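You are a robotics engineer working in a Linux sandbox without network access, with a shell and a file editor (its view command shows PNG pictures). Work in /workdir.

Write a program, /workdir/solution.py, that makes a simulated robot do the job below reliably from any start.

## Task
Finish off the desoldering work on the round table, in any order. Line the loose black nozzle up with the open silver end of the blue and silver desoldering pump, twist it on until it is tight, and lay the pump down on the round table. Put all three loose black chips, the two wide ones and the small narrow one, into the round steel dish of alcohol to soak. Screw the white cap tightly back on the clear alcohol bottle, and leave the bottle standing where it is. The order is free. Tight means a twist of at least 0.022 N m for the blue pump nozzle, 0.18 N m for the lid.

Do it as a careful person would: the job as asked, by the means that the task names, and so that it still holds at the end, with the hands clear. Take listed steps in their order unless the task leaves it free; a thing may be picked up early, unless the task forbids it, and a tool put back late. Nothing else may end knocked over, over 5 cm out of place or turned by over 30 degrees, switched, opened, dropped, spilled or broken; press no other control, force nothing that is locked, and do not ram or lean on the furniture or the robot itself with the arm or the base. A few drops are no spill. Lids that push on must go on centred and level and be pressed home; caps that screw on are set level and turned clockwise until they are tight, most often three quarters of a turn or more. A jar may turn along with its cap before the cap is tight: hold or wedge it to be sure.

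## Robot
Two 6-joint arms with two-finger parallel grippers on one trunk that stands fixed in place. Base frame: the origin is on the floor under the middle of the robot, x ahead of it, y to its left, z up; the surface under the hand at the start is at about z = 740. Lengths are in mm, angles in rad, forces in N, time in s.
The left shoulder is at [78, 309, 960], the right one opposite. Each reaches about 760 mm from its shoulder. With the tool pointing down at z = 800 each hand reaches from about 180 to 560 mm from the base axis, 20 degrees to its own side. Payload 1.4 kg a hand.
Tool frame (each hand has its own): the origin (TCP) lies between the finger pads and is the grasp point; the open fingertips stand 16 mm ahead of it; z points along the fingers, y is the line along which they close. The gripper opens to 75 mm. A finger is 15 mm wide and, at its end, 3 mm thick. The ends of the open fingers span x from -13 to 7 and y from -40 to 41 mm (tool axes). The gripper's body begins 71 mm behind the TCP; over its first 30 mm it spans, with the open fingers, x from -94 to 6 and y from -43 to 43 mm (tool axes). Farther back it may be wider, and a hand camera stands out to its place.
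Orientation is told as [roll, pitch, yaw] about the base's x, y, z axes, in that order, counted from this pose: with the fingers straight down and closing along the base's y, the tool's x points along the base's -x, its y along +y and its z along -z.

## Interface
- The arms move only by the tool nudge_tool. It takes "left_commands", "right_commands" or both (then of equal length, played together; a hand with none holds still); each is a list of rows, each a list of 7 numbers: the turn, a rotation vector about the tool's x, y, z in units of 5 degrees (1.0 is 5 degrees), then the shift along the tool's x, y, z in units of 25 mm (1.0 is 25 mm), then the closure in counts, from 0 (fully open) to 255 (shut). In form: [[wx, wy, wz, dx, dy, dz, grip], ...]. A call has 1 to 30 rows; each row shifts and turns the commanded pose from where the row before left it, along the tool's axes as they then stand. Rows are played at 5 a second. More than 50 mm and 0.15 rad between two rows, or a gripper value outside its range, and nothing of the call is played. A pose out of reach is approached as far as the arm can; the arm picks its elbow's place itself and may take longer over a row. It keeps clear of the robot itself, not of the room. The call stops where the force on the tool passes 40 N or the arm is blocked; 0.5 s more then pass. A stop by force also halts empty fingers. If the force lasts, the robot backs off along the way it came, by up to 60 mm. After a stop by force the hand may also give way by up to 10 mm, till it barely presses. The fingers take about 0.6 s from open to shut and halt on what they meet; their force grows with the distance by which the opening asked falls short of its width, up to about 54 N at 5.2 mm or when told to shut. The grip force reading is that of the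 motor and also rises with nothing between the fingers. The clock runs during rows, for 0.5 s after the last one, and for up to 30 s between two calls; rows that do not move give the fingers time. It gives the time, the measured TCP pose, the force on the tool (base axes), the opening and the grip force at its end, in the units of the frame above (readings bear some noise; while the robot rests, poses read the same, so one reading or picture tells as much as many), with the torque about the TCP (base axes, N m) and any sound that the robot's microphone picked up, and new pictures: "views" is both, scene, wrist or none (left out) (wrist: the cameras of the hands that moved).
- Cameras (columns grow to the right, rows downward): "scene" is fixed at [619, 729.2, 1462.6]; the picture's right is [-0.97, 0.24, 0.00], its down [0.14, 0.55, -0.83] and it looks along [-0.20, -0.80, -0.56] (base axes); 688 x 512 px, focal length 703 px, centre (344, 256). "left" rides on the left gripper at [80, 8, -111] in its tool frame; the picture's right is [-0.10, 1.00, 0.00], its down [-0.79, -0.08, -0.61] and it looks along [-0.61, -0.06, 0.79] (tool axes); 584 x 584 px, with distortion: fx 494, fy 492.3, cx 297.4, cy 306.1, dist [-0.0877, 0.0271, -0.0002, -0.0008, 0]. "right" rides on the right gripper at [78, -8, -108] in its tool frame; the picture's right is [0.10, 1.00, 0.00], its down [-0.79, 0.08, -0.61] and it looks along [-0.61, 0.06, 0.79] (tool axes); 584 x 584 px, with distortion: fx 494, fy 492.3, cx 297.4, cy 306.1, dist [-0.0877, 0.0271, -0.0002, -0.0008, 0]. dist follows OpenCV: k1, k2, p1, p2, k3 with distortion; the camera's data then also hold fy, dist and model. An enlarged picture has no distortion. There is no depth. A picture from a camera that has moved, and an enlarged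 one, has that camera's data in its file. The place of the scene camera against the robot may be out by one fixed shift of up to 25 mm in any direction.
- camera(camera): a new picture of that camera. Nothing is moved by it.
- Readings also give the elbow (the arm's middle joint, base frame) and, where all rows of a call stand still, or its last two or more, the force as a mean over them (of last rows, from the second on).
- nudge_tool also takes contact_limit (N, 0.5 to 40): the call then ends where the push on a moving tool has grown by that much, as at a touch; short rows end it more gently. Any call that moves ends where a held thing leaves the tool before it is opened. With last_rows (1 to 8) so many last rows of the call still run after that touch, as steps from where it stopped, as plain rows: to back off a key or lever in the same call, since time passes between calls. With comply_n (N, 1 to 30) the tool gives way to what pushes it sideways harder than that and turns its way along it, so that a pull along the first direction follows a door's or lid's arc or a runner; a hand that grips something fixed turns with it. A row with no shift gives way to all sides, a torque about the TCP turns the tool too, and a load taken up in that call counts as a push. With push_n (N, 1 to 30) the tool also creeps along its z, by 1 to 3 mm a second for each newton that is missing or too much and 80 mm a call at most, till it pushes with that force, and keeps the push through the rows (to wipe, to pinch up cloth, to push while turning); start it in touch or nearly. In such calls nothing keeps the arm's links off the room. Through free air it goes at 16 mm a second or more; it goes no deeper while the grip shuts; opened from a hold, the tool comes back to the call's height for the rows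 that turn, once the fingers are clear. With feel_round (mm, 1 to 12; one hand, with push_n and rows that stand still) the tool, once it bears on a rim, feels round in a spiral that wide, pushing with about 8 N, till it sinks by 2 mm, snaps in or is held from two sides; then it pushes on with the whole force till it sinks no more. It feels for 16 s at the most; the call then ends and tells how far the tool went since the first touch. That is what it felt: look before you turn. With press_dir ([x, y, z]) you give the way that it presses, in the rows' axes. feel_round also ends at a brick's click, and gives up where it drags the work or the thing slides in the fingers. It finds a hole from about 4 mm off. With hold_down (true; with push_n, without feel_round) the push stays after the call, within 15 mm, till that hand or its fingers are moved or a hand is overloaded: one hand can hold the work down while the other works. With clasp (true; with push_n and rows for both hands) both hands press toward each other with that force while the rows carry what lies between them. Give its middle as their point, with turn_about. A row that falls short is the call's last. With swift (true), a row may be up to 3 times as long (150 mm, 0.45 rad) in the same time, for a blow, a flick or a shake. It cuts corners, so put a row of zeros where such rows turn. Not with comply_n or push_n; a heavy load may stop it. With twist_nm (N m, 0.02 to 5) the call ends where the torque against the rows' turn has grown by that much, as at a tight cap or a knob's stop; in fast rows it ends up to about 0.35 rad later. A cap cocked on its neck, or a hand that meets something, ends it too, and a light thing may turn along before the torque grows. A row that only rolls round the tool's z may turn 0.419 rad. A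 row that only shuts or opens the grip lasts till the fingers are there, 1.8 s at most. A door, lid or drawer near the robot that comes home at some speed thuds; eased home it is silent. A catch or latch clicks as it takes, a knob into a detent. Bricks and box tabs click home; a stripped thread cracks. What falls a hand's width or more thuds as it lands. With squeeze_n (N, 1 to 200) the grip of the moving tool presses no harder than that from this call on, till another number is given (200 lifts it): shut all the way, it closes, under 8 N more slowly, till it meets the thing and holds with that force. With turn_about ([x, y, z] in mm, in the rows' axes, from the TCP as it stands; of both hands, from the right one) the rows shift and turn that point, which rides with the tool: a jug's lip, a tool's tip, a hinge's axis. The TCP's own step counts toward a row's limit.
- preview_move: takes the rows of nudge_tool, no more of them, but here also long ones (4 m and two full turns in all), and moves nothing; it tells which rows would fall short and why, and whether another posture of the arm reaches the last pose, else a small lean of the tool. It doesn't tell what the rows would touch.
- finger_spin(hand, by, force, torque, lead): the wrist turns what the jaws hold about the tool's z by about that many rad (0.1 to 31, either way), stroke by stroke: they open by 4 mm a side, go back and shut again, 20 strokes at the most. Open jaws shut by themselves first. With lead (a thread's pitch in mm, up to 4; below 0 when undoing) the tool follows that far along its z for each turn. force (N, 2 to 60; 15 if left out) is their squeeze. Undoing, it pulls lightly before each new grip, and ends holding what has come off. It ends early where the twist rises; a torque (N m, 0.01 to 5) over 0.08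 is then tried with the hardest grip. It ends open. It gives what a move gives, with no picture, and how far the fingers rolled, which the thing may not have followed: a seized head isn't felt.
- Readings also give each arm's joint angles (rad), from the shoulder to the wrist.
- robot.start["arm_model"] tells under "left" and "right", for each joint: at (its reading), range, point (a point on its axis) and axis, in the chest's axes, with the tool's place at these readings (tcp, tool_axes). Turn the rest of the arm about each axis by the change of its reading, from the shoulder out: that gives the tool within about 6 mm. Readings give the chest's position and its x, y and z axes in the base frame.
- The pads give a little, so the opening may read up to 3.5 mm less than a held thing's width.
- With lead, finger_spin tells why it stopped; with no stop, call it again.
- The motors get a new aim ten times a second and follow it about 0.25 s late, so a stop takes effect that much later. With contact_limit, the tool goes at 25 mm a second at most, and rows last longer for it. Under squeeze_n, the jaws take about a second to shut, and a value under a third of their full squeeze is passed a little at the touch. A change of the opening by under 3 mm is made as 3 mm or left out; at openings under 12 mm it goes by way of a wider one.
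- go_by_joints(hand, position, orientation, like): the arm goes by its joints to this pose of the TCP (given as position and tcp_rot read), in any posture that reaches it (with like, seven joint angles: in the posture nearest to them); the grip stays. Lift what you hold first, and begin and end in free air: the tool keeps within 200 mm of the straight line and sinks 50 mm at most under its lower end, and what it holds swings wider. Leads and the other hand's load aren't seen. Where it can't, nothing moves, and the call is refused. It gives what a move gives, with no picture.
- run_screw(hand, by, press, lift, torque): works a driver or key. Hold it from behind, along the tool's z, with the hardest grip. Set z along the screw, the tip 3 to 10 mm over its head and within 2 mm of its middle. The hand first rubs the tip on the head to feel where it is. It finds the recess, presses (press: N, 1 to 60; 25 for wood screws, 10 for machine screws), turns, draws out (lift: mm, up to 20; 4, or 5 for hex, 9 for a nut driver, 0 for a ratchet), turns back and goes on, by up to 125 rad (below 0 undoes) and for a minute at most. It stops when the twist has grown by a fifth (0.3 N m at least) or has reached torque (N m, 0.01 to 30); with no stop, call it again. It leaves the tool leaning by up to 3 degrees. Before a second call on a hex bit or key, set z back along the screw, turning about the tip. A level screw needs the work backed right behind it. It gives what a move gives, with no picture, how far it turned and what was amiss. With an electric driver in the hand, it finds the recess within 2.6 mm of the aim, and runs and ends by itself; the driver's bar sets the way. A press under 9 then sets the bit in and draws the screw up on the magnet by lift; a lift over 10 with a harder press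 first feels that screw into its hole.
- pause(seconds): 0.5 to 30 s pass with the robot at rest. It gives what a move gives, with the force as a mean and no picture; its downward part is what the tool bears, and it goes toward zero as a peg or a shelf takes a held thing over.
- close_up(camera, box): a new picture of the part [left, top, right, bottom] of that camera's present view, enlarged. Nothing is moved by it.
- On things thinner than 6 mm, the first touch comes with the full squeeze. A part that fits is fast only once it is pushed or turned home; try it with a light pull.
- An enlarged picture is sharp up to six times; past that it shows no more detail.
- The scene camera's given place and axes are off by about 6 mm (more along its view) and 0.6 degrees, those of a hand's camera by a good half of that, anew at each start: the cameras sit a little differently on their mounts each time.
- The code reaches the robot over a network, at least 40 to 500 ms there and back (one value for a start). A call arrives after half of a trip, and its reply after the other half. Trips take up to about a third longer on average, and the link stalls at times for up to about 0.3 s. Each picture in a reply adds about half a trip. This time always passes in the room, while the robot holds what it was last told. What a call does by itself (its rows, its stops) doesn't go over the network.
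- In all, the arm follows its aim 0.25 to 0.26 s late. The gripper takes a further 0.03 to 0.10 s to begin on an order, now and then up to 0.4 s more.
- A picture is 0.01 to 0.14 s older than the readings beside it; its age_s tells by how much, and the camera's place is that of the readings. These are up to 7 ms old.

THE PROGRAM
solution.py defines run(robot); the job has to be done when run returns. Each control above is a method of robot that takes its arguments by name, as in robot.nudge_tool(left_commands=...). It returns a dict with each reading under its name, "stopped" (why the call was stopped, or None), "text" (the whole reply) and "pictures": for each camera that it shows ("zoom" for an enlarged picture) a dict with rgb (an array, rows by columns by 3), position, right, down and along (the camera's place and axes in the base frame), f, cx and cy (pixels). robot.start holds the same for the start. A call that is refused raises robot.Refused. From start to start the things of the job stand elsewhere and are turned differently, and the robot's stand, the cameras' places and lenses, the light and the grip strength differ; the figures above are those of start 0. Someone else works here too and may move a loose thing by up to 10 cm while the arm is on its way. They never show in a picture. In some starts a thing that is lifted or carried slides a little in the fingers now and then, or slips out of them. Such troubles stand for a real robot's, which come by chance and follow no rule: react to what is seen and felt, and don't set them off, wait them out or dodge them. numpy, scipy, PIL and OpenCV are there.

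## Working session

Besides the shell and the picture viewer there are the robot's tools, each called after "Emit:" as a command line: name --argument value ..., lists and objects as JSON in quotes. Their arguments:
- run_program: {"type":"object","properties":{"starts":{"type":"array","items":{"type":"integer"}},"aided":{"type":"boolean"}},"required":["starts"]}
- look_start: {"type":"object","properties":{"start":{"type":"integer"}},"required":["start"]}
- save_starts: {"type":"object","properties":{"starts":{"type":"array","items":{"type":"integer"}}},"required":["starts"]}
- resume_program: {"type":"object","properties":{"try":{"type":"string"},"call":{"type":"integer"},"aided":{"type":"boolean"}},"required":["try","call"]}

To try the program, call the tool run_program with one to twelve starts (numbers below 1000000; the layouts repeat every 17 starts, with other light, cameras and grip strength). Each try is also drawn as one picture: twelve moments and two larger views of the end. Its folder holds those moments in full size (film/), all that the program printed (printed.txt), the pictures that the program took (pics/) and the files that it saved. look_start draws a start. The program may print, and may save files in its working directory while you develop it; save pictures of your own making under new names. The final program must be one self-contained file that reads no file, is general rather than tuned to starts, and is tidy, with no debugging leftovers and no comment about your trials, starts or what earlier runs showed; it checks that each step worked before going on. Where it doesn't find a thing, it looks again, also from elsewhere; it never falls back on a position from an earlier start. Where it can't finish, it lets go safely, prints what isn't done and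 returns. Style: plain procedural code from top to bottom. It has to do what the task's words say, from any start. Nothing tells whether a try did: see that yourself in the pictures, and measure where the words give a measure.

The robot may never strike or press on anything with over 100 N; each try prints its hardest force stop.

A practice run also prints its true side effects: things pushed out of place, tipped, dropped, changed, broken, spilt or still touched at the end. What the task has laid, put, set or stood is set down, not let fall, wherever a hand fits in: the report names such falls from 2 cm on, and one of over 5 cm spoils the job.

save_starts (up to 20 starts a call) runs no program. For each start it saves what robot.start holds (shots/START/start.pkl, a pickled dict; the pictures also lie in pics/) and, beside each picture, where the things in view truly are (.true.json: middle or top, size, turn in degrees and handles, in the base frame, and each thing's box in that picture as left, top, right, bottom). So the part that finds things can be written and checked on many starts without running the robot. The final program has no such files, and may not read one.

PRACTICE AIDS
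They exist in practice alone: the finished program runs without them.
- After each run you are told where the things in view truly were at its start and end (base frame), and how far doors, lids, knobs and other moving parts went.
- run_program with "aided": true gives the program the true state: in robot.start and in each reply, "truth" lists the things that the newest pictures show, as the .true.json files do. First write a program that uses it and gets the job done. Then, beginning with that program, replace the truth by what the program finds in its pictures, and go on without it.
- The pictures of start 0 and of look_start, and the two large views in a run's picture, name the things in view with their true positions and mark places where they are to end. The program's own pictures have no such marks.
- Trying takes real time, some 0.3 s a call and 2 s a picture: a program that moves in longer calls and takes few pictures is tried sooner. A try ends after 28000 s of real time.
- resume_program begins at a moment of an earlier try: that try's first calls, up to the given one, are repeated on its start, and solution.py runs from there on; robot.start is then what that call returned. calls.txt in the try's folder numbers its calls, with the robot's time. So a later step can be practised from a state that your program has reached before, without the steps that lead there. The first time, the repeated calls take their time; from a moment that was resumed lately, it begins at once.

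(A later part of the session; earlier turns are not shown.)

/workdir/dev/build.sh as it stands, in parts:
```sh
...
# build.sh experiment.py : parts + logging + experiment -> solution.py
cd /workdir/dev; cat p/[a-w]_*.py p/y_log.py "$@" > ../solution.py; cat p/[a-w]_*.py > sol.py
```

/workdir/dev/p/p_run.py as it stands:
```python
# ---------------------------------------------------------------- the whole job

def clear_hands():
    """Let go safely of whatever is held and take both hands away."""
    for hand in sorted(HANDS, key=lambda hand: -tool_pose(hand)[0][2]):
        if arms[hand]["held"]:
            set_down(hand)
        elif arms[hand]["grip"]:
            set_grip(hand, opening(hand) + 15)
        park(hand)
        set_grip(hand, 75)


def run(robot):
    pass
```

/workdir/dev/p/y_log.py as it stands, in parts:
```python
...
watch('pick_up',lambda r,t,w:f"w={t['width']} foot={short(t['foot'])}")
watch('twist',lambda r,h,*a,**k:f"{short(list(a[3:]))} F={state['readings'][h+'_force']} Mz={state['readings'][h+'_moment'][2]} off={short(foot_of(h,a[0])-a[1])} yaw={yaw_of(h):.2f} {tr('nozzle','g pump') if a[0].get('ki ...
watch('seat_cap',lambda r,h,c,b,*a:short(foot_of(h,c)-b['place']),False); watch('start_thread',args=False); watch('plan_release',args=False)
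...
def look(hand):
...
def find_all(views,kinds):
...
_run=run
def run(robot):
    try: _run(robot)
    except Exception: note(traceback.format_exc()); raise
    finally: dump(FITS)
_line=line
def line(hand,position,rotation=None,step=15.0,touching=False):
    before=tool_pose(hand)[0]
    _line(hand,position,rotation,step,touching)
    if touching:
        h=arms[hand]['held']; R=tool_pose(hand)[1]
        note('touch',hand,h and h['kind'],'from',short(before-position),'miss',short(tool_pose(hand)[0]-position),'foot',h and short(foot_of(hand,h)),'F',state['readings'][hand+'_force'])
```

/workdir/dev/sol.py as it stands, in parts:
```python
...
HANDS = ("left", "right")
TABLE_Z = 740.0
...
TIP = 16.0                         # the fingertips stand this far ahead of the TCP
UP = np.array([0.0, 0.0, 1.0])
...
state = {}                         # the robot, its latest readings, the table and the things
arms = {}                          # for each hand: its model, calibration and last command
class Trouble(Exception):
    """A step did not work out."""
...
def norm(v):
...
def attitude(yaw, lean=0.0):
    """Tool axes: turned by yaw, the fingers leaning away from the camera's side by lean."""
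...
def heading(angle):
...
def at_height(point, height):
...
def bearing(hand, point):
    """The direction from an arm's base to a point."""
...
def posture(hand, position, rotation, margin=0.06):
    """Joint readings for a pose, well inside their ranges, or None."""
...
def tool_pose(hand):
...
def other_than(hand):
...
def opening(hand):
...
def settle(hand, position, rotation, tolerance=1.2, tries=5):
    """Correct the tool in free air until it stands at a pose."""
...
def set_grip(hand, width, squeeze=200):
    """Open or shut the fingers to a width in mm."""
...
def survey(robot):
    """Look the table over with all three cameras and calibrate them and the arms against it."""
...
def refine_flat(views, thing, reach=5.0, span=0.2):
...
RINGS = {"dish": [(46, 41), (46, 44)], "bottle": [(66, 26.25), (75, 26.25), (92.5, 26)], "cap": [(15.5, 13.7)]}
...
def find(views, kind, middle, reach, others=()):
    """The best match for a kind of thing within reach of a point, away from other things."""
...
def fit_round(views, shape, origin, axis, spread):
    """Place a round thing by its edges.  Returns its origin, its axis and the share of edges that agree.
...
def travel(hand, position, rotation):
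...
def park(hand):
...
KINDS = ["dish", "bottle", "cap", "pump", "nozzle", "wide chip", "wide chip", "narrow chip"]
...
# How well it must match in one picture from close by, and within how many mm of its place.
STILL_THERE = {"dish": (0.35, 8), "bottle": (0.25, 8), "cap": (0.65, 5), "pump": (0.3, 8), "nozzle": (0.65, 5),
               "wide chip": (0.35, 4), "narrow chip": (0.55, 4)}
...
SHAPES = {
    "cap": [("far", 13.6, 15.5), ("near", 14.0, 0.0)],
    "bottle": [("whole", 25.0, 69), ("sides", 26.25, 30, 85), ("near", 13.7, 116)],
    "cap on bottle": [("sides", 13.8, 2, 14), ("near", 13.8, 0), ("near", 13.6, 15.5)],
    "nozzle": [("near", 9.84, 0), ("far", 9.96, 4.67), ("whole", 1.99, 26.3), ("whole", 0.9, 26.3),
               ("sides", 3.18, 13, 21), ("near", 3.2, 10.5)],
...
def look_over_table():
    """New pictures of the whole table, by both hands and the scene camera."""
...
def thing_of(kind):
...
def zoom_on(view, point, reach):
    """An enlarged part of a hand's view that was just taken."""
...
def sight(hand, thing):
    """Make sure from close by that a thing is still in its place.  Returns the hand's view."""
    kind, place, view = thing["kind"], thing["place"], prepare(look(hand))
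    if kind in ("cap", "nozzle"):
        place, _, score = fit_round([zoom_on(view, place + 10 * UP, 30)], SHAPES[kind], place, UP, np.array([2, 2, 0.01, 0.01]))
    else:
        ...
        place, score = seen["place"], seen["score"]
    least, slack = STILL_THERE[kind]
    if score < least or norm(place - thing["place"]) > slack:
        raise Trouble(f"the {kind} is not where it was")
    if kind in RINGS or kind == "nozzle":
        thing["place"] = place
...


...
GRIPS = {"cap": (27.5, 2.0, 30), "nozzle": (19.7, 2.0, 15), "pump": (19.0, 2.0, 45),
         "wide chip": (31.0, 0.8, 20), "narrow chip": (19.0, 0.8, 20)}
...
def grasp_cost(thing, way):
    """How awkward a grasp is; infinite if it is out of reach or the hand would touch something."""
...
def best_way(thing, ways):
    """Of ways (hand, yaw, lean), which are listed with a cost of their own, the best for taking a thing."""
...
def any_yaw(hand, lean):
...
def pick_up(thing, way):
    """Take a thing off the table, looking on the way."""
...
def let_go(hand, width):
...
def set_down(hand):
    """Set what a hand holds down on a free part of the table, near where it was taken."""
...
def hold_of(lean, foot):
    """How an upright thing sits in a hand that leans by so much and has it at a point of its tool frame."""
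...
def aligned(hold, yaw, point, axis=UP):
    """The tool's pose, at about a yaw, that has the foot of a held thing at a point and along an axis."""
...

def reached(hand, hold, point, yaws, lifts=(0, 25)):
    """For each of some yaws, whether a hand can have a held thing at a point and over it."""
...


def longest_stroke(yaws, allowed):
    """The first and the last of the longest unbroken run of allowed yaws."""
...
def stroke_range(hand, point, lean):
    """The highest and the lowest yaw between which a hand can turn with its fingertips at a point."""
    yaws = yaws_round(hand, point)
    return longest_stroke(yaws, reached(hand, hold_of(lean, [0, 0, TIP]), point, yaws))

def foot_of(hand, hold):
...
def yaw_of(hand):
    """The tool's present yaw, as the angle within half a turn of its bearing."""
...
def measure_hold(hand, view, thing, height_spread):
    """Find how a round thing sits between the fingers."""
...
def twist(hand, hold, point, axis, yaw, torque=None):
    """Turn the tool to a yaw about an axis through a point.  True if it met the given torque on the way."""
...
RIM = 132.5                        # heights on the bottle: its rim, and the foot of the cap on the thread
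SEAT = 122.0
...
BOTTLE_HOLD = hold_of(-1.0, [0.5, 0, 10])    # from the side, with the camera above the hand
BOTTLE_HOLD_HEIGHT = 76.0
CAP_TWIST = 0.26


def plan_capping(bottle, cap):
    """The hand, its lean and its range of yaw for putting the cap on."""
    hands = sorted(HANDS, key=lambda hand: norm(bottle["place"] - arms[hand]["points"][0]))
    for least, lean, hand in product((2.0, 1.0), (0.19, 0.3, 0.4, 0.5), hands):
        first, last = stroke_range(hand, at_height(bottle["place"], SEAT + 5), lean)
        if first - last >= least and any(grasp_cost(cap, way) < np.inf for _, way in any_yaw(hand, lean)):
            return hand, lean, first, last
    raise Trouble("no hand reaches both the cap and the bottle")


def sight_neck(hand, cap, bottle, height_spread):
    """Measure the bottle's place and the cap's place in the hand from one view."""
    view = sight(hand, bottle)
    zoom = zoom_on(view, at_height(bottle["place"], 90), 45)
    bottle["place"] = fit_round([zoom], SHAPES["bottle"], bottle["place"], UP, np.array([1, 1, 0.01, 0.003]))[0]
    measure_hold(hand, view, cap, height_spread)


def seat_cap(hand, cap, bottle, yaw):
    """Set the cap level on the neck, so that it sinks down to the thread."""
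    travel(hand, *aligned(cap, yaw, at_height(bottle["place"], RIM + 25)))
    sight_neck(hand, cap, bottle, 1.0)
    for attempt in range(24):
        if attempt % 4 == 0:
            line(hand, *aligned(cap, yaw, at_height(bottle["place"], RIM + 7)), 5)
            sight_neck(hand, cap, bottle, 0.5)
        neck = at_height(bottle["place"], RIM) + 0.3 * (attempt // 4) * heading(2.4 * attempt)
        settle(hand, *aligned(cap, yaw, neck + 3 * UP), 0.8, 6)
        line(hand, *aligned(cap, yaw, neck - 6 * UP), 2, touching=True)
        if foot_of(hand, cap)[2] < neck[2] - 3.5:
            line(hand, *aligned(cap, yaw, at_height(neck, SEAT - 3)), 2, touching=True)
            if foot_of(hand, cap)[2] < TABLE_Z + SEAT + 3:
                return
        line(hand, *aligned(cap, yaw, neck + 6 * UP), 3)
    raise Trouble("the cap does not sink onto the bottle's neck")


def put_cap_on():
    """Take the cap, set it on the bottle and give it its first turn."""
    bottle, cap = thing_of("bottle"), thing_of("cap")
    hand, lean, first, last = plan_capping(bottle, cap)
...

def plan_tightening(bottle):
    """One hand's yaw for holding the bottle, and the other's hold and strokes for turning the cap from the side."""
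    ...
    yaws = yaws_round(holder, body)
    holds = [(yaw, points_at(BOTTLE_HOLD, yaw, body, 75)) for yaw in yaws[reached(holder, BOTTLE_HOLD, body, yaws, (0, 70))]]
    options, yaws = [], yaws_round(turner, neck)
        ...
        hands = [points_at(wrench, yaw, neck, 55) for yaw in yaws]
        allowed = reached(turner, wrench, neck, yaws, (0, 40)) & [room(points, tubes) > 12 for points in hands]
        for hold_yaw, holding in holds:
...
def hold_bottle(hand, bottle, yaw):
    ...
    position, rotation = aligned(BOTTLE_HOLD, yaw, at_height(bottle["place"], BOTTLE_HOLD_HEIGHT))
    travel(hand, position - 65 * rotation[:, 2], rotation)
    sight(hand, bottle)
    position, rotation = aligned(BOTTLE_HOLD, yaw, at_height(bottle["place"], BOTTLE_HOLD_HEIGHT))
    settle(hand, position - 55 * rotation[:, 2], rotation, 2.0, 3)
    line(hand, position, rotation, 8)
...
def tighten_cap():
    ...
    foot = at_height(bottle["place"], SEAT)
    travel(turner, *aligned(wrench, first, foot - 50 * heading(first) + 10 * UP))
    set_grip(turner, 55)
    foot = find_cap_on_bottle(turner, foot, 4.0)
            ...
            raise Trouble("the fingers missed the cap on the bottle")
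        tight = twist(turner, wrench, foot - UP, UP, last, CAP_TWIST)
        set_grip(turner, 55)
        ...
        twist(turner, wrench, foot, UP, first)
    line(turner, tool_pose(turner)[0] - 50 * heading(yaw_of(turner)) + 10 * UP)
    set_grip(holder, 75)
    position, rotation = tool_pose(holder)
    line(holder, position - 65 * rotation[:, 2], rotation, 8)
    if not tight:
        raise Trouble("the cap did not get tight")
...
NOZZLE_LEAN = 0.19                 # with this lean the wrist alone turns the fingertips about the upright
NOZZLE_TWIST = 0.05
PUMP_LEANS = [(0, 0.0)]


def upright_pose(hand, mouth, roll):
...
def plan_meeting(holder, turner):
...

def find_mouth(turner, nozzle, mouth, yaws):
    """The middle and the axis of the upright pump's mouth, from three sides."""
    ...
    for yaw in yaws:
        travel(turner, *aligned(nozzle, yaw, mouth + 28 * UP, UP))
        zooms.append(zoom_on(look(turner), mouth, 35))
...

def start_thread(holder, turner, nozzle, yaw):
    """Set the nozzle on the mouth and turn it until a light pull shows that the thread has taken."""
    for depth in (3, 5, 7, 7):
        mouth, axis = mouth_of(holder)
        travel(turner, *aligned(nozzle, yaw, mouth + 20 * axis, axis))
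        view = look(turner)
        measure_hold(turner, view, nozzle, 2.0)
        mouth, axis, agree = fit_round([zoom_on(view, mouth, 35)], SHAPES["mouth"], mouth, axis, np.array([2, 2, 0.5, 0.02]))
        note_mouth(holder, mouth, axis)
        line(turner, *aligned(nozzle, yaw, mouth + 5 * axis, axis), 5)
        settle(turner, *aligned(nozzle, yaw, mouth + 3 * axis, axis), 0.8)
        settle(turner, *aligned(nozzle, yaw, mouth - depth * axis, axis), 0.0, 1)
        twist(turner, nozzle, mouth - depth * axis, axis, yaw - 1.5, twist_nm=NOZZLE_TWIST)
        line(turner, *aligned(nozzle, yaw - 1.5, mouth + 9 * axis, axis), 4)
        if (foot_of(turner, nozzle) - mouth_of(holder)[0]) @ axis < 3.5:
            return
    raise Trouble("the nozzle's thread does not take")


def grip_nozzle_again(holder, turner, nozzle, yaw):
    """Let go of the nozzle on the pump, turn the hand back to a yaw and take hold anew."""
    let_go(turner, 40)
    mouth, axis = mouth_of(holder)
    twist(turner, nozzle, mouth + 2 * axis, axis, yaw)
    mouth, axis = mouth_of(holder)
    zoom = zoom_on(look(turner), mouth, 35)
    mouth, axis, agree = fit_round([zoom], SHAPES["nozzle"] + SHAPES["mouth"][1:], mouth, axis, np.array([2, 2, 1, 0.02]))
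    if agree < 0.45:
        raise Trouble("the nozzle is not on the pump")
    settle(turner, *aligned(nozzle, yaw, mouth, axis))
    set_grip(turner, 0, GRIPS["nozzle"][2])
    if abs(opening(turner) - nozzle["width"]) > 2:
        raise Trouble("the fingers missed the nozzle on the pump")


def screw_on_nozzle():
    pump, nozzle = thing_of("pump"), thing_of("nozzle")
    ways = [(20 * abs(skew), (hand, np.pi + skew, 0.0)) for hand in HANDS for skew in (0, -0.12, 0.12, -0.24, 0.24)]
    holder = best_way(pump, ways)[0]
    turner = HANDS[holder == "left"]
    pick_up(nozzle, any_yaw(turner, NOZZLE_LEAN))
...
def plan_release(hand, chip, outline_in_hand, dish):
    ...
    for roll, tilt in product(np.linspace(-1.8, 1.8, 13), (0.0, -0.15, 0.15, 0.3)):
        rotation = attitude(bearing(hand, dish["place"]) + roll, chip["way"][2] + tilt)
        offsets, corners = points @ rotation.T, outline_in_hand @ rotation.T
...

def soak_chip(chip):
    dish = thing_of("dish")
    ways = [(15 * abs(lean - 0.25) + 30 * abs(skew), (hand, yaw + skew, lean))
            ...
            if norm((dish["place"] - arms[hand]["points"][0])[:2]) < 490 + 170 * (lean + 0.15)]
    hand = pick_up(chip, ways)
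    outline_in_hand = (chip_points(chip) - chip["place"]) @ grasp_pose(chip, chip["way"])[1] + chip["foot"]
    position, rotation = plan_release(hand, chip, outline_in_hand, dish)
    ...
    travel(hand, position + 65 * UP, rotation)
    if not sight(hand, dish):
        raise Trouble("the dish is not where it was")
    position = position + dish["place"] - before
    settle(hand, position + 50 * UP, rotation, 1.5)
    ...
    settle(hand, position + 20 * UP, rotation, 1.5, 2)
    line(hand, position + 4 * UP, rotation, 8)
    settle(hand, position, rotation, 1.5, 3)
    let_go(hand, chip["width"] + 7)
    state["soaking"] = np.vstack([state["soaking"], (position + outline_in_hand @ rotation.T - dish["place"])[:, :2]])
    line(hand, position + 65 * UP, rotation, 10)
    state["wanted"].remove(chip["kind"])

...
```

View /workdir/dev/v.png

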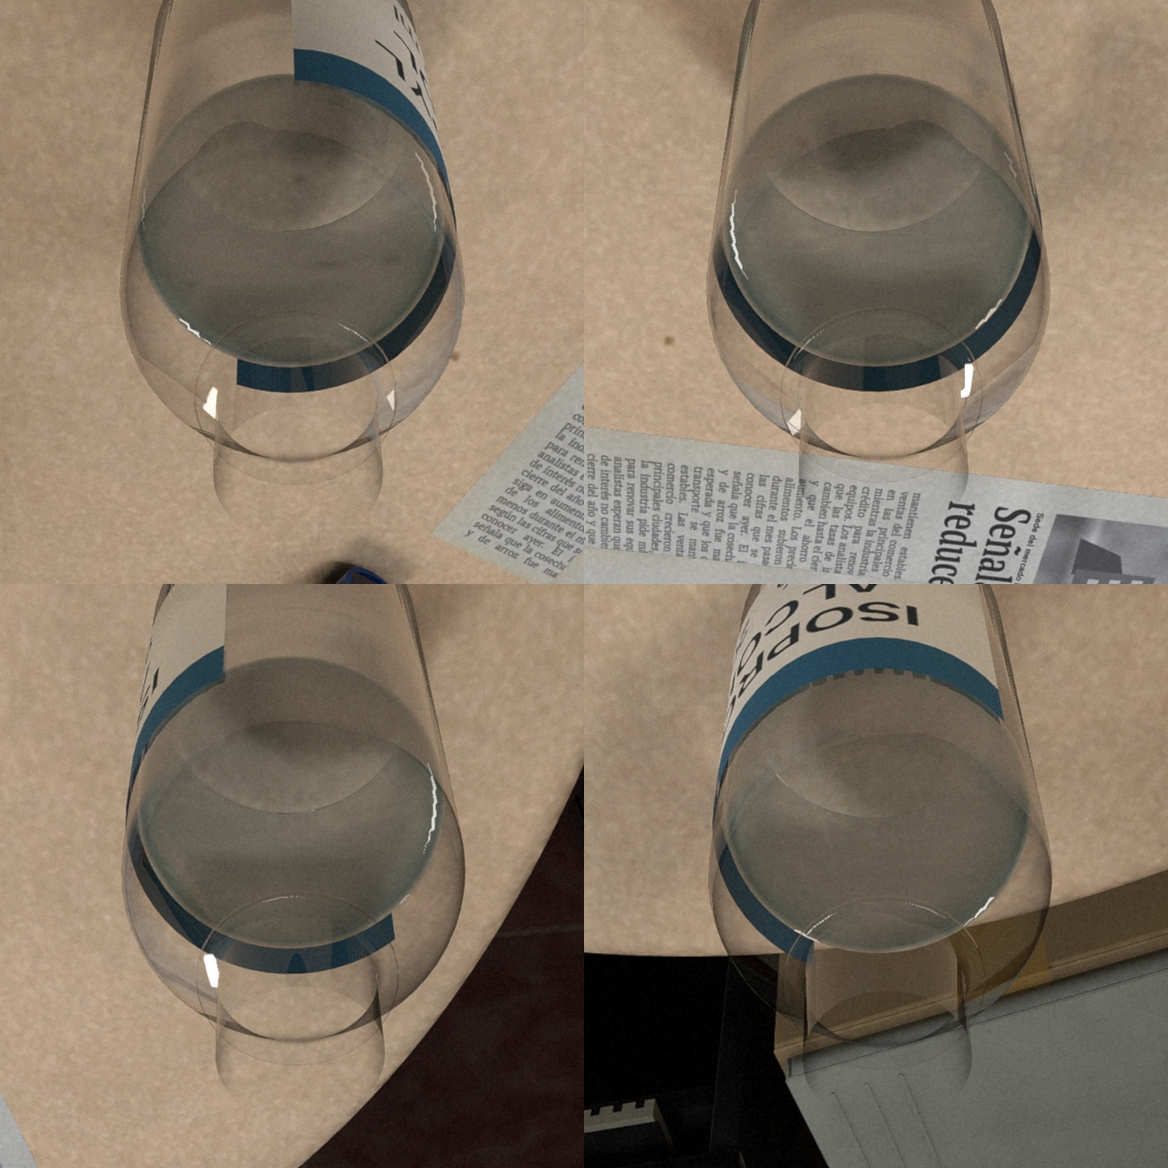

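```bash
cd /workdir/dev; python3 - <<'E'
s=open('p/j_look.py').read()
s=s.replace('''[("whole", 25.0, 69), ("sides", 26.25, 30, 85), ("near", 13.7, 116)]''','''[("whole", 24.85, 70.1), ("sides", 26.05, 30, 88), ("far", 25.4, 94.9), ("near", 13.7, 116)]''')
s=s.replace('''"bottle": (0.25, 8)''','''"bottle": (0.5, 8)''')
a=s.index('    if kind in ("cap", "nozzle"):\n        place, _, score'); b=s.index('    least, slack')
s=s[:a]+'''    if kind in SHAPES:
        height, reach = (85, 50) if kind == "bottle" else (10, 30)
        zoom = zoom_on(view, at_height(place, height), reach)
        place, _, score = fit_round([zoom], SHAPES[kind], place, UP, np.array([2.5, 2.5, 0.01, 0.003]))
    else:
        seen = find([view], kind, place, 12) if kind in RINGS else refine_flat([view], thing, 12)
        place, score = seen["place"], seen["score"]
'''+s[b:]
s=s.replace('if kind in RINGS or kind == "nozzle":','if kind in RINGS or kind in SHAPES:')
open('p/j_look.py','w').write(s)

s=open('p/l_screw.py').read()
a=s.index('def reached('); b=s.index('def longest_stroke')
s=s[:a]+'''def reached(hand, hold, point, yaws, back):
    """For each of some yaws, whether a hand can have a held thing at a point, and draw back from there."""
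    poses = [aligned(hold, yaw, point) for yaw in yaws]
    return np.array([posture(hand, position, rotation) is not None
                     and posture(hand, position - back * rotation[:, 2], rotation) is not None for position, rotation in poses])


def draw_back(hand, distance):
    position, rotation = tool_pose(hand)
    line(hand, position - distance * rotation[:, 2], rotation, 10)


'''+s[b:]
s=s.replace("reached(hand, hold_of(lean, [0, 0, TIP]), point, yaws))","reached(hand, hold_of(lean, [0, 0, TIP]), point, yaws, 30))")
open('p/l_screw.py','w').write(s)

s=open('p/m_cap.py').read()
a=s.index('def plan_capping'); b=s.index('def plan_tightening')
s=s[:a]+'''def plan_capping(bottle, cap):
    """The hand and its lean for bringing the cap, and a yaw at the bottle from which it sees much of the table."""
    hands = sorted(HANDS, key=lambda hand: norm(bottle["place"] - arms[hand]["points"][0]))
    for lean, hand in product((0.19, 0.3, 0.4, 0.5), hands):
        first, last = stroke_range(hand, at_height(bottle["place"], RIM), lean)
        if first - last >= 0.8 and any(grasp_cost(cap, way) < np.inf for _, way in any_yaw(hand, lean)):
            inward = state["table"] - bottle["place"]
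            return hand, lean, max(np.linspace(first - 0.4, last + 0.4, 20), key=lambda yaw: heading(yaw) @ inward)
    raise Trouble("no hand reaches both the cap and the bottle")


def seat_cap(hand, cap, bottle, yaw):
    """Set the cap level on the neck, so that it sinks down to the thread."""
    travel(hand, *aligned(cap, yaw, at_height(bottle["place"], RIM + 25)))
    measure_hold(hand, sight(hand, bottle), cap, 1.0)
    for attempt in range(24):
        if attempt % 3 == 0:
            line(hand, *aligned(cap, yaw, at_height(bottle["place"], RIM + 7)), 5)
            measure_hold(hand, sight(hand, bottle), cap, 0.5)
        neck = at_height(bottle["place"], RIM) + 0.3 * (attempt // 4) * heading(2.4 * attempt)
        settle(hand, *aligned(cap, yaw, neck + 3 * UP), 0.8, 6)
        line(hand, *aligned(cap, yaw, neck - 6 * UP), 2, touching=True)
        if foot_of(hand, cap)[2] < neck[2] - 3:
            line(hand, *aligned(cap, yaw, at_height(neck, SEAT - 2)), 2, touching=True)
            if foot_of(hand, cap)[2] < TABLE_Z + SEAT + 3:
                return
        line(hand, *aligned(cap, yaw, neck + 6 * UP), 3)
    raise Trouble("the cap does not sink onto the bottle's neck")


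def put_cap_on():
    bottle, cap = thing_of("bottle"), thing_of("cap")
    hand, lean, yaw = plan_capping(bottle, cap)
    pick_up(cap, best_way(cap, any_yaw(hand, lean)))
    seat_cap(hand, cap, bottle, yaw)
    let_go(hand, 50)
    state["loose"].remove("cap")
    draw_back(hand, 40)


'''+s[b:]
s=s.replace("reached(holder, BOTTLE_HOLD, body, yaws, (0, 70))","reached(holder, BOTTLE_HOLD, body, yaws, STAND_OFF)")
s=s.replace("reached(turner, wrench, neck, yaws, (0, 40))","reached(turner, wrench, neck, yaws, STAND_OFF)")
s=s.replace("travel(hand, position - 65 * rotation[:, 2], rotation)","travel(hand, position - STAND_OFF * rotation[:, 2], rotation)")
s=s.replace("settle(hand, position - 55 * rotation[:, 2], rotation, 2.0, 3)","settle(hand, position - 45 * rotation[:, 2], rotation, 2.0, 3)")
s=s.replace("""    travel(turner, *aligned(wrench, first, foot - 50 * heading(first) + 10 * UP))
""","""    position, rotation = aligned(wrench, first, foot)
    travel(turner, position - STAND_OFF * rotation[:, 2], rotation)
""")
s=s.replace("""    line(turner, tool_pose(turner)[0] - 50 * heading(yaw_of(turner)) + 10 * UP)
    set_grip(holder, 75)
    position, rotation = tool_pose(holder)
    line(holder, position - 65 * rotation[:, 2], rotation, 8)
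""","""    draw_back(turner, STAND_OFF)
    set_grip(holder, 75)
    draw_back(holder, STAND_OFF)
""")
s=s.replace("CAP_TWIST = 0.26","STAND_OFF = 55.0\nCAP_TWIST = 0.26")
s=s.replace("foot - UP, UP, last, CAP_TWIST","foot - 2 * UP, UP, last, CAP_TWIST")
open('p/m_cap.py','w').write(s)

s=open('p/n_nozzle.py').read()
a=s.index('def start_thread'); b=s.index('\n\n\n',s.index('def screw_on_nozzle')) if '\n\n\n' in s[s.index('def screw_on_nozzle'):] else len(s)
s=s[:a]+'''def start_thread(holder, turner, nozzle, yaw):
    """Set the nozzle on the mouth and turn it until a light pull shows that the thread has taken."""
    for depth in (3, 5, 5, 7):
        mouth, axis = mouth_of(holder)
        line(turner, *aligned(nozzle, yaw_of(turner), mouth + 20 * axis, axis))
        twist(turner, nozzle, mouth + 20 * axis, axis, yaw)
        view = look(turner)
        measure_hold(turner, view, nozzle, 1.0)
        mouth, axis, agree = fit_round([zoom_on(view, mouth, 35)], SHAPES["mouth"], mouth, axis, np.array([2, 2, 0.5, 0.02]))
        if agree < 0.5:
            raise Trouble("the pump's mouth is not where it was")
        note_mouth(holder, mouth, axis)
        line(turner, *aligned(nozzle, yaw, mouth + 5 * axis, axis), 5)
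        settle(turner, *aligned(nozzle, yaw, mouth + 3 * axis, axis), 1.0)
        line(turner, *aligned(nozzle, yaw, mouth - depth * axis, axis), 2, touching=True)
        twist(turner, nozzle, mouth - depth * axis, axis, yaw - 1.4, NOZZLE_TWIST)
        line(turner, *aligned(nozzle, yaw_of(turner), mouth + 9 * axis, axis), 4, touching=True)
        if (foot_of(turner, nozzle) - mouth_of(holder)[0]) @ axis < 3.5:
            line(turner, *aligned(nozzle, yaw_of(turner), mouth, axis), 4, touching=True)
            return
    raise Trouble("the nozzle's thread does not take")


def grip_nozzle_on_pump(holder, turner, yaw):
    """Bring the open fingers round the nozzle on the pump at a yaw, and shut them."""
    mouth, axis = mouth_of(holder)
    twist(turner, NOZZLE_HOLD, mouth + 3 * axis, axis, yaw)
    zoom = zoom_on(look(turner), mouth, 35)
    foot, axis, agree = fit_round([zoom], SHAPES["nozzle"], mouth, axis, np.array([2, 2, 0.5, 0.02]))
    if agree < 0.6:
        raise Trouble("the nozzle is not on the pump")
    settle(turner, *aligned(NOZZLE_HOLD, yaw, foot, axis), 1.0)
    set_grip(turner, 0, GRIPS["nozzle"][2])
    if abs(opening(turner) - GRIPS["nozzle"][0] + 0.7) > 2:
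        raise Trouble("the fingers missed the nozzle on the pump")
    return foot, axis


def screw_on_nozzle():
    """Hold the pump upright in one hand and screw the nozzle on with the other."""
    pump = thing_of("pump")
    way = best_way(pump, [(20 * abs(skew), (hand, np.pi + skew, 0.0)) for hand in HANDS for skew in (0, -0.12, 0.12, -0.24, 0.24)])
    holder, turner = way[0], other_than(way[0])
    if "nozzle" in state["loose"]:
        nozzle = thing_of("nozzle")
        pick_up(nozzle, best_way(nozzle, any_yaw(turner, NOZZLE_LEAN)))
        waiting = at_height(state["table"] + [-110, 190 if turner == "left" else -190, 0], 80)
        travel(turner, waiting, attitude(bearing(turner, waiting), NOZZLE_LEAN))
    pick_up(pump, way)
    mouth, roll = plan_meeting(holder, turner)
    travel(holder, *upright_pose(holder, mouth, roll))
    settle(holder, *upright_pose(holder, mouth, roll), 2.0, 3)
    first, last = stroke_range(turner, mouth, NOZZLE_LEAN)
    note_mouth(holder, *find_mouth(turner, mouth, np.linspace(last + 0.4, first, 3)))
    tight = False
    if "nozzle" in state["loose"]:
        start_thread(holder, turner, nozzle, first)
        state["loose"].remove("nozzle")
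        arms[turner]["held"] = None
        tight = twist(turner, nozzle, *mouth_of(holder), last, NOZZLE_TWIST)
    set_grip(turner, 40)
    for _ in range(int(12 / (first - last))):
        if tight:
            break
        tight = twist(turner, NOZZLE_HOLD, *grip_nozzle_on_pump(holder, turner, first), last, NOZZLE_TWIST)
        set_grip(turner, 40)
    draw_back(turner, 45)
    park(turner)
    set_down(holder)
    if not tight:
        raise Trouble("the nozzle did not get tight")


'''
s=s.replace("PUMP_LEANS = [(0, 0.0)]\n","NOZZLE_HOLD = hold_of(NOZZLE_LEAN, [1.5, 0, 18.5])\n")
s=s.replace("def find_mouth(turner, nozzle, mouth, yaws):","def find_mouth(turner, mouth, yaws):")
s=s.replace("travel(turner, *aligned(nozzle, yaw, mouth + 28 * UP, UP))","travel(turner, *aligned(NOZZLE_HOLD, yaw, mouth + 32 * UP))")
open('p/n_nozzle.py','w').write(s)

s=open('p/o_chips.py').read()
s=s.replace("def soak_chip(chip):\n    dish = thing_of(\"dish\")","def soak_chip(kind):\n    \"\"\"Take a chip off the table and let it go low in the dish.\"\"\"\n    chip, dish = thing_of(kind), thing_of(\"dish\")")
s=s.replace("    hand = pick_up(chip, ways)\n","    way = best_way(chip, ways)\n    hand = way[0]\n    pick_up(chip, way)\n")
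s=s.replace("""    if not sight(hand, dish):
        raise Trouble("the dish is not where it was")
""","    sight(hand, dish)\n")
s=s.replace("""    line(hand, position + 4 * UP, rotation, 8)
    settle(hand, position, rotation, 1.5, 3)
""","""    line(hand, position + 4 * UP, rotation, 8, touching=True)
    line(hand, position, rotation, 2, touching=True)
""")
s=s[:s.index('    state["wanted"].remove(chip["kind"])')]+'    state["loose"].remove(kind)\n\n\n'
s=s.replace('chip["way"][2] + tilt','chip["lean"] + tilt')
open('p/o_chips.py','w').write(s)

s=open('p/p_run.py').read()
s=s[:s.index('def run(robot)')]+'''def run(robot):
    state.update(loose=list(KINDS), soaking=np.zeros((0, 2)))
    find_all(survey(robot), KINDS)
    steps = [("set the cap on the bottle", put_cap_on), ("screw the cap tight", tighten_cap),
             ("soak one wide chip", lambda: soak_chip("wide chip")), ("soak the other wide chip", lambda: soak_chip("wide chip")),
             ("soak the narrow chip", lambda: soak_chip("narrow chip")), ("screw the nozzle on the pump", screw_on_nozzle)]
    for name, step in steps:
        for _ in range(3):
            try:
                step()
                clear_hands()
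                break
            except (Trouble, robot.Refused) as trouble:
                print(f"Could not {name}: {trouble}.")
            clear_hands()
            find_all(look_over_table(), state["loose"])
        else:
            print(f"Not done: {name}.")


'''
open('p/p_run.py','w').write(s)
s=open('p/y_log.py').read()
s=s.replace("if a[0].get('kind')=='nozzle' else","if a[0]['lean']<.3 else")
open('p/y_log.py','w').write(s)
E
./build.sh; grep -n wanted sol.py; cat > undefined.py <<'E'
import ast,builtins,sys
t=ast.parse(open(sys.argv[1]).read())
defs={n.name for n in ast.walk(t) if isinstance(n,(ast.FunctionDef,ast.ClassDef))}|{n.id for n in ast.walk(t) if isinstance(n,ast.Name) and isinstance(n.ctx,ast.Store)}|{a.arg for n in ast.walk(t) if isinstance(n,ast.arguments) for a in n.args+n.kwonlyargs+[x for x in (n.vararg,n.kwarg) if x]}|{(a.asname or a.name) for n in ast.walk(t) if isinstance(n,(ast.Import,ast.ImportFrom)) for a in n.names}|{n.name for n in ast.walk(t) if isinstance(n,ast.ExceptHandler)}
used=[n.id for n in ast.walk(t) if isinstance(n,ast.Name) and isinstance(n.ctx,ast.Load)]
print('undefined',set(used)-defs-set(dir(builtins)))
top={n.name for n in t.body if isinstance(n,ast.FunctionDef)}|{x.id for n in t.body if isinstance(n,ast.Assign) for x in n.targets if isinstance(x,ast.Name)}
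print('unused',top-set(used))
E
python3 undefined.py sol.py; python3 -c "import sol"
```

```text
undefined set()
unused set()
```

Emit:
run_program --starts '[18,25,30,31]' --aided true

```text
start 18: the program ran to its end; ended at 842 s after 481 calls; force stops 0; side effects: pump/cap was dropped, not set down; picture: runs/022_start18/film.png
truly, at the start (base frame, mm): alcohol bottle middle [423.0, 144.0, 806.0], turned -93.0 degrees; salvaged KVM3618T driver chip middle [436.0, -72.0, 742.0], turned 137.0 degrees; wash dish middle [523.0, -94.0, 763.0], turned 147.0 degrees; salvaged KVM3618 driver chip middle [546.0, -265.0, 742.0], turned 69.0 degrees; logic chip middle [513.0, -216.0, 743.0], turned -60.0 degrees; blue desoldering pump middle [419.0, 21.0, 750.0], turned -52.0 degrees; round table top [566.0, 0.0, 740.0], turned -45.0 degrees; lid middle [325.0, 71.0, 748.0], turned -45.0 degrees; blue pump nozzle middle [368.0, -85.0, 753.0], turned -45.0 degrees; blue pump release button middle [430.0, 30.0, 761.0], slid to -0.0 (shut 0.0, open 2.0); blue pump plunger middle [469.0, 60.0, 753.0], slid to -0.0 (shut 0.0, open 26.0); newspaper middle [657.0, 100.0, 744.0], its own corners [[498.0, 76.0, 740.0], [524.0, 46.0, 740.0], [722.0, 227.0, 740.0], [697.0, 256.0, 740.0]], 57% lying open
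truly, at the end (base frame, mm): alcohol bottle middle [423.0, 145.0, 806.0], turned -92.0 degrees; wash dish middle [523.0, -94.0, 763.0], turned 147.0 degrees; salvaged KVM3618 driver chip middle [524.0, -75.0, 750.0], turned -167.0 degrees; logic chip middle [517.0, -98.0, 752.0], turned -142.0 degrees; blue desoldering pump middle [420.0, 23.0, 750.0], turned -51.0 degrees; round table top [566.0, 0.0, 740.0], turned -45.0 degrees; lid middle [423.0, 145.0, 869.0], turned 50.0 degrees
truly, parts that move: blue pump release button slides from 0 (shut) to 2 (open) mm: -0 at the start, -0 to -0 on the way, -0 at the end; blue pump plunger slides from 0 (shut) to 26 (open) mm: -0 at the start, -0 to -0 on the way, -0 at the end; green pump plunger slides from 0 (shut) to 26 (open) mm: -0 at the start, -0 to -0 on the way, -0 at the end; green pump release button slides from 0 (shut) to 2 (open) mm: -0 at the start, -0 to -0 on the way, -0 at the end
Could not screw the nozzle on the pump: the pump is not where it was.
Could not screw the nozzle on the pump: the pump is not where it was.

start 25: the program ran to its end; ended at 786 s after 412 calls; force stops 0; side effects: none; picture: runs/022_start25/film.png
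truly, at the start (base frame, mm): alcohol bottle middle [512.0, 118.0, 806.0], turned 123.0 degrees; salvaged KVM3618T driver chip middle [529.0, -233.0, 742.0], turned -76.0 degrees; wash dish middle [587.0, -134.0, 763.0], turned -45.0 degrees; salvaged KVM3618 driver chip middle [582.0, -293.0, 742.0], turned 19.0 degrees; logic chip middle [499.0, -122.0, 743.0], turned -137.0 degrees; blue desoldering pump middle [454.0, -14.0, 750.0], turned -52.0 degrees; round table top [601.0, -35.0, 740.0], turned -45.0 degrees; blue pump nozzle middle [403.0, -120.0, 753.0], turned -45.0 degrees; lid middle [361.0, 35.0, 748.0], turned -45.0 degrees; blue pump release button middle [466.0, -5.0, 761.0], slid to -0.0 (shut 0.0, open 2.0); blue pump plunger middle [505.0, 25.0, 753.0], slid to -0.0 (shut 0.0, open 26.0)
truly, at the end (base frame, mm): alcohol bottle middle [512.0, 118.0, 806.0], turned 123.0 degrees; wash dish middle [587.0, -134.0, 763.0], turned -45.0 degrees; salvaged KVM3618 driver chip middle [582.0, -293.0, 742.0], turned 19.0 degrees; blue desoldering pump middle [451.0, -13.0, 750.0], turned -52.0 degrees; round table top [601.0, -35.0, 740.0], turned -45.0 degrees; lid middle [512.0, 118.0, 869.0], turned 37.0 degrees
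truly, parts that move: blue pump release button slides from 0 (shut) to 2 (open) mm: -0 at the start, -0 to -0 on the way, -0 at the end; blue pump plunger slides from 0 (shut) to 26 (open) mm: -0 at the start, -0 to -0 on the way, -0 at the end; green pump plunger slides from 0 (shut) to 26 (open) mm: -0 at the start, -0 to -0 on the way, -0 at the end
Could not soak the other wide chip: the wide chip is not where it was.
Could not soak the other wide chip: the wide chip is not where it was.
Could not soak the other wide chip: the wide chip is not where it was.
Not done: soak the other wide chip.

start 30: the program ran to its end; ended at 1586 s after 848 calls; force stops 0; side effects: pump/cap was dropped, not set down; picture: runs/022_start30/film.png
truly, at the start (base frame, mm): alcohol bottle middle [496.0, 276.0, 806.0], turned 62.0 degrees; salvaged KVM3618T driver chip middle [509.0, 40.0, 742.0], turned -158.0 degrees; wash dish middle [552.0, -28.0, 763.0], turned -45.0 degrees; salvaged KVM3618 driver chip middle [502.0, -129.0, 742.0], turned 48.0 degrees; logic chip middle [512.0, -86.0, 743.0], turned -45.0 degrees; blue desoldering pump middle [419.0, 92.0, 750.0], turned -52.0 degrees; round table top [566.0, 71.0, 740.0], turned -45.0 degrees; blue pump nozzle middle [368.0, -14.0, 753.0], turned -45.0 degrees; blue pump release button middle [430.0, 100.0, 761.0], slid to -0.0 (shut 0.0, open 2.0); lid middle [325.0, 141.0, 748.0], turned -45.0 degrees; blue pump plunger middle [469.0, 130.0, 753.0], slid to -0.0 (shut 0.0, open 26.0); blue soldering iron middle [659.0, -126.0, 755.0], turned -97.0 degrees
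truly, at the end (base frame, mm): alcohol bottle middle [497.0, 277.0, 806.0], turned 63.0 degrees; salvaged KVM3618T driver chip middle [509.0, 40.0, 742.0], turned -158.0 degrees; wash dish middle [552.0, -28.0, 763.0], turned -45.0 degrees; salvaged KVM3618 driver chip middle [502.0, -129.0, 742.0], turned 48.0 degrees; logic chip middle [512.0, -86.0, 743.0], turned -45.0 degrees; blue desoldering pump middle [430.0, 93.0, 750.0], turned -54.0 degrees; round table top [566.0, 71.0, 740.0], turned -45.0 degrees; lid middle [497.0, 277.0, 869.0], turned -8.0 degrees; blue pump release button middle [439.0, 105.0, 760.0], slid to -0.0 (shut 0.0, open 2.0); blue pump plunger middle [480.0, 131.0, 753.0], slid to -0.0 (shut 0.0, open 26.0)
truly, parts that move: blue pump release button slides from 0 (shut) to 2 (open) mm: -0 at the start, -0 to -0 on the way, -0 at the end; blue pump plunger slides from 0 (shut) to 26 (open) mm: -0 at the start, -0 to -0 on the way, -0 at the end; green pump plunger slides from 0 (shut) to 26 (open) mm: -0 at the start, -0 to -0 on the way, -0 at the end
Could not soak one wide chip: the wide chip is not where it was.
Could not soak one wide chip: the wide chip is not where it was.
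Could not soak one wide chip: the wide chip is not where it was.
Not done: soak one wide chip.
Could not soak the other wide chip: the wide chip is not where it was.
Could not soak the other wide chip: the wide chip is not where it was.
Could not soak the other wide chip: the wide chip is not where it was.
Not done: soak the other wide chip.
Could not soak the narrow chip: the narrow chip is not where it was.
Could not soak the narrow chip: the narrow chip is not where it was.
Could not soak the narrow chip: the narrow chip is not where it was.
Not done: soak the narrow chip.
Could not screw the nozzle on the pump: the pump's mouth was not found.
Could not screw the nozzle on the pump: the pump's mouth is not where it was.
Could not screw the nozzle on the pump: the pump's mouth was not found.
Not done: screw the nozzle on the pump.

start 31: the program ran to its end; ended at 945 s after 458 calls; force stops 0; side effects: pump/cap tipped; picture: runs/022_start31/film.png
truly, at the start (base frame, mm): alcohol bottle middle [359.0, 146.0, 806.0], turned 79.0 degrees; salvaged KVM3618T driver chip middle [448.0, -232.0, 742.0], turned 119.0 degrees; wash dish middle [481.0, -99.0, 763.0], turned -45.0 degrees; salvaged KVM3618 driver chip middle [365.0, -86.0, 742.0], turned 135.0 degrees; logic chip middle [417.0, -20.0, 743.0], turned -144.0 degrees; blue desoldering pump middle [348.0, 21.0, 750.0], turned -52.0 degrees; round table top [495.0, 0.0, 740.0], turned -45.0 degrees; lid middle [255.0, 71.0, 748.0], turned -45.0 degrees; blue pump release button middle [360.0, 30.0, 761.0], slid to -0.0 (shut 0.0, open 2.0); blue pump plunger middle [399.0, 60.0, 753.0], slid to -0.0 (shut 0.0, open 26.0); blue pump nozzle middle [297.0, -85.0, 753.0], turned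 -45.0 degrees; newspaper middle [586.0, 100.0, 744.0], its own corners [[427.0, 76.0, 740.0], [454.0, 46.0, 740.0], [652.0, 227.0, 740.0], [626.0, 256.0, 740.0]], 57% lying open
truly, at the end (base frame, mm): alcohol bottle middle [359.0, 145.0, 806.0], turned 78.0 degrees; wash dish middle [481.0, -99.0, 763.0], turned -45.0 degrees; salvaged KVM3618 driver chip middle [487.0, -88.0, 750.0], turned 152.0 degrees; logic chip middle [417.0, -20.0, 743.0], turned -144.0 degrees; blue desoldering pump middle [348.0, 22.0, 750.0], turned -53.0 degrees; round table top [495.0, 0.0, 740.0], turned -45.0 degrees; lid middle [359.0, 145.0, 869.0], turned 48.0 degrees; blue pump nozzle middle [322.0, -106.0, 747.0], turned 137.0 degrees
truly, parts that move: blue pump release button slides from 0 (shut) to 2 (open) mm: -0 at the start, -0 to -0 on the way, -0 at the end; blue pump plunger slides from 0 (shut) to 26 (open) mm: -0 at the start, -0 to -0 on the way, -0 at the end
Could not set the cap on the bottle: the cap was not found.
Could not soak the narrow chip: the narrow chip is not where it was.
Could not soak the narrow chip: the narrow chip is not where it was.
Could not soak the narrow chip: the narrow chip is not where it was.
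Not done: soak the narrow chip.
Could not screw the nozzle on the pump: the pump is not where it was.
Could not screw the nozzle on the pump: the nozzle is not where it was.
Could not screw the nozzle on the pump: the nozzle is not where it was.
Not done: screw the nozzle on the pump.
```

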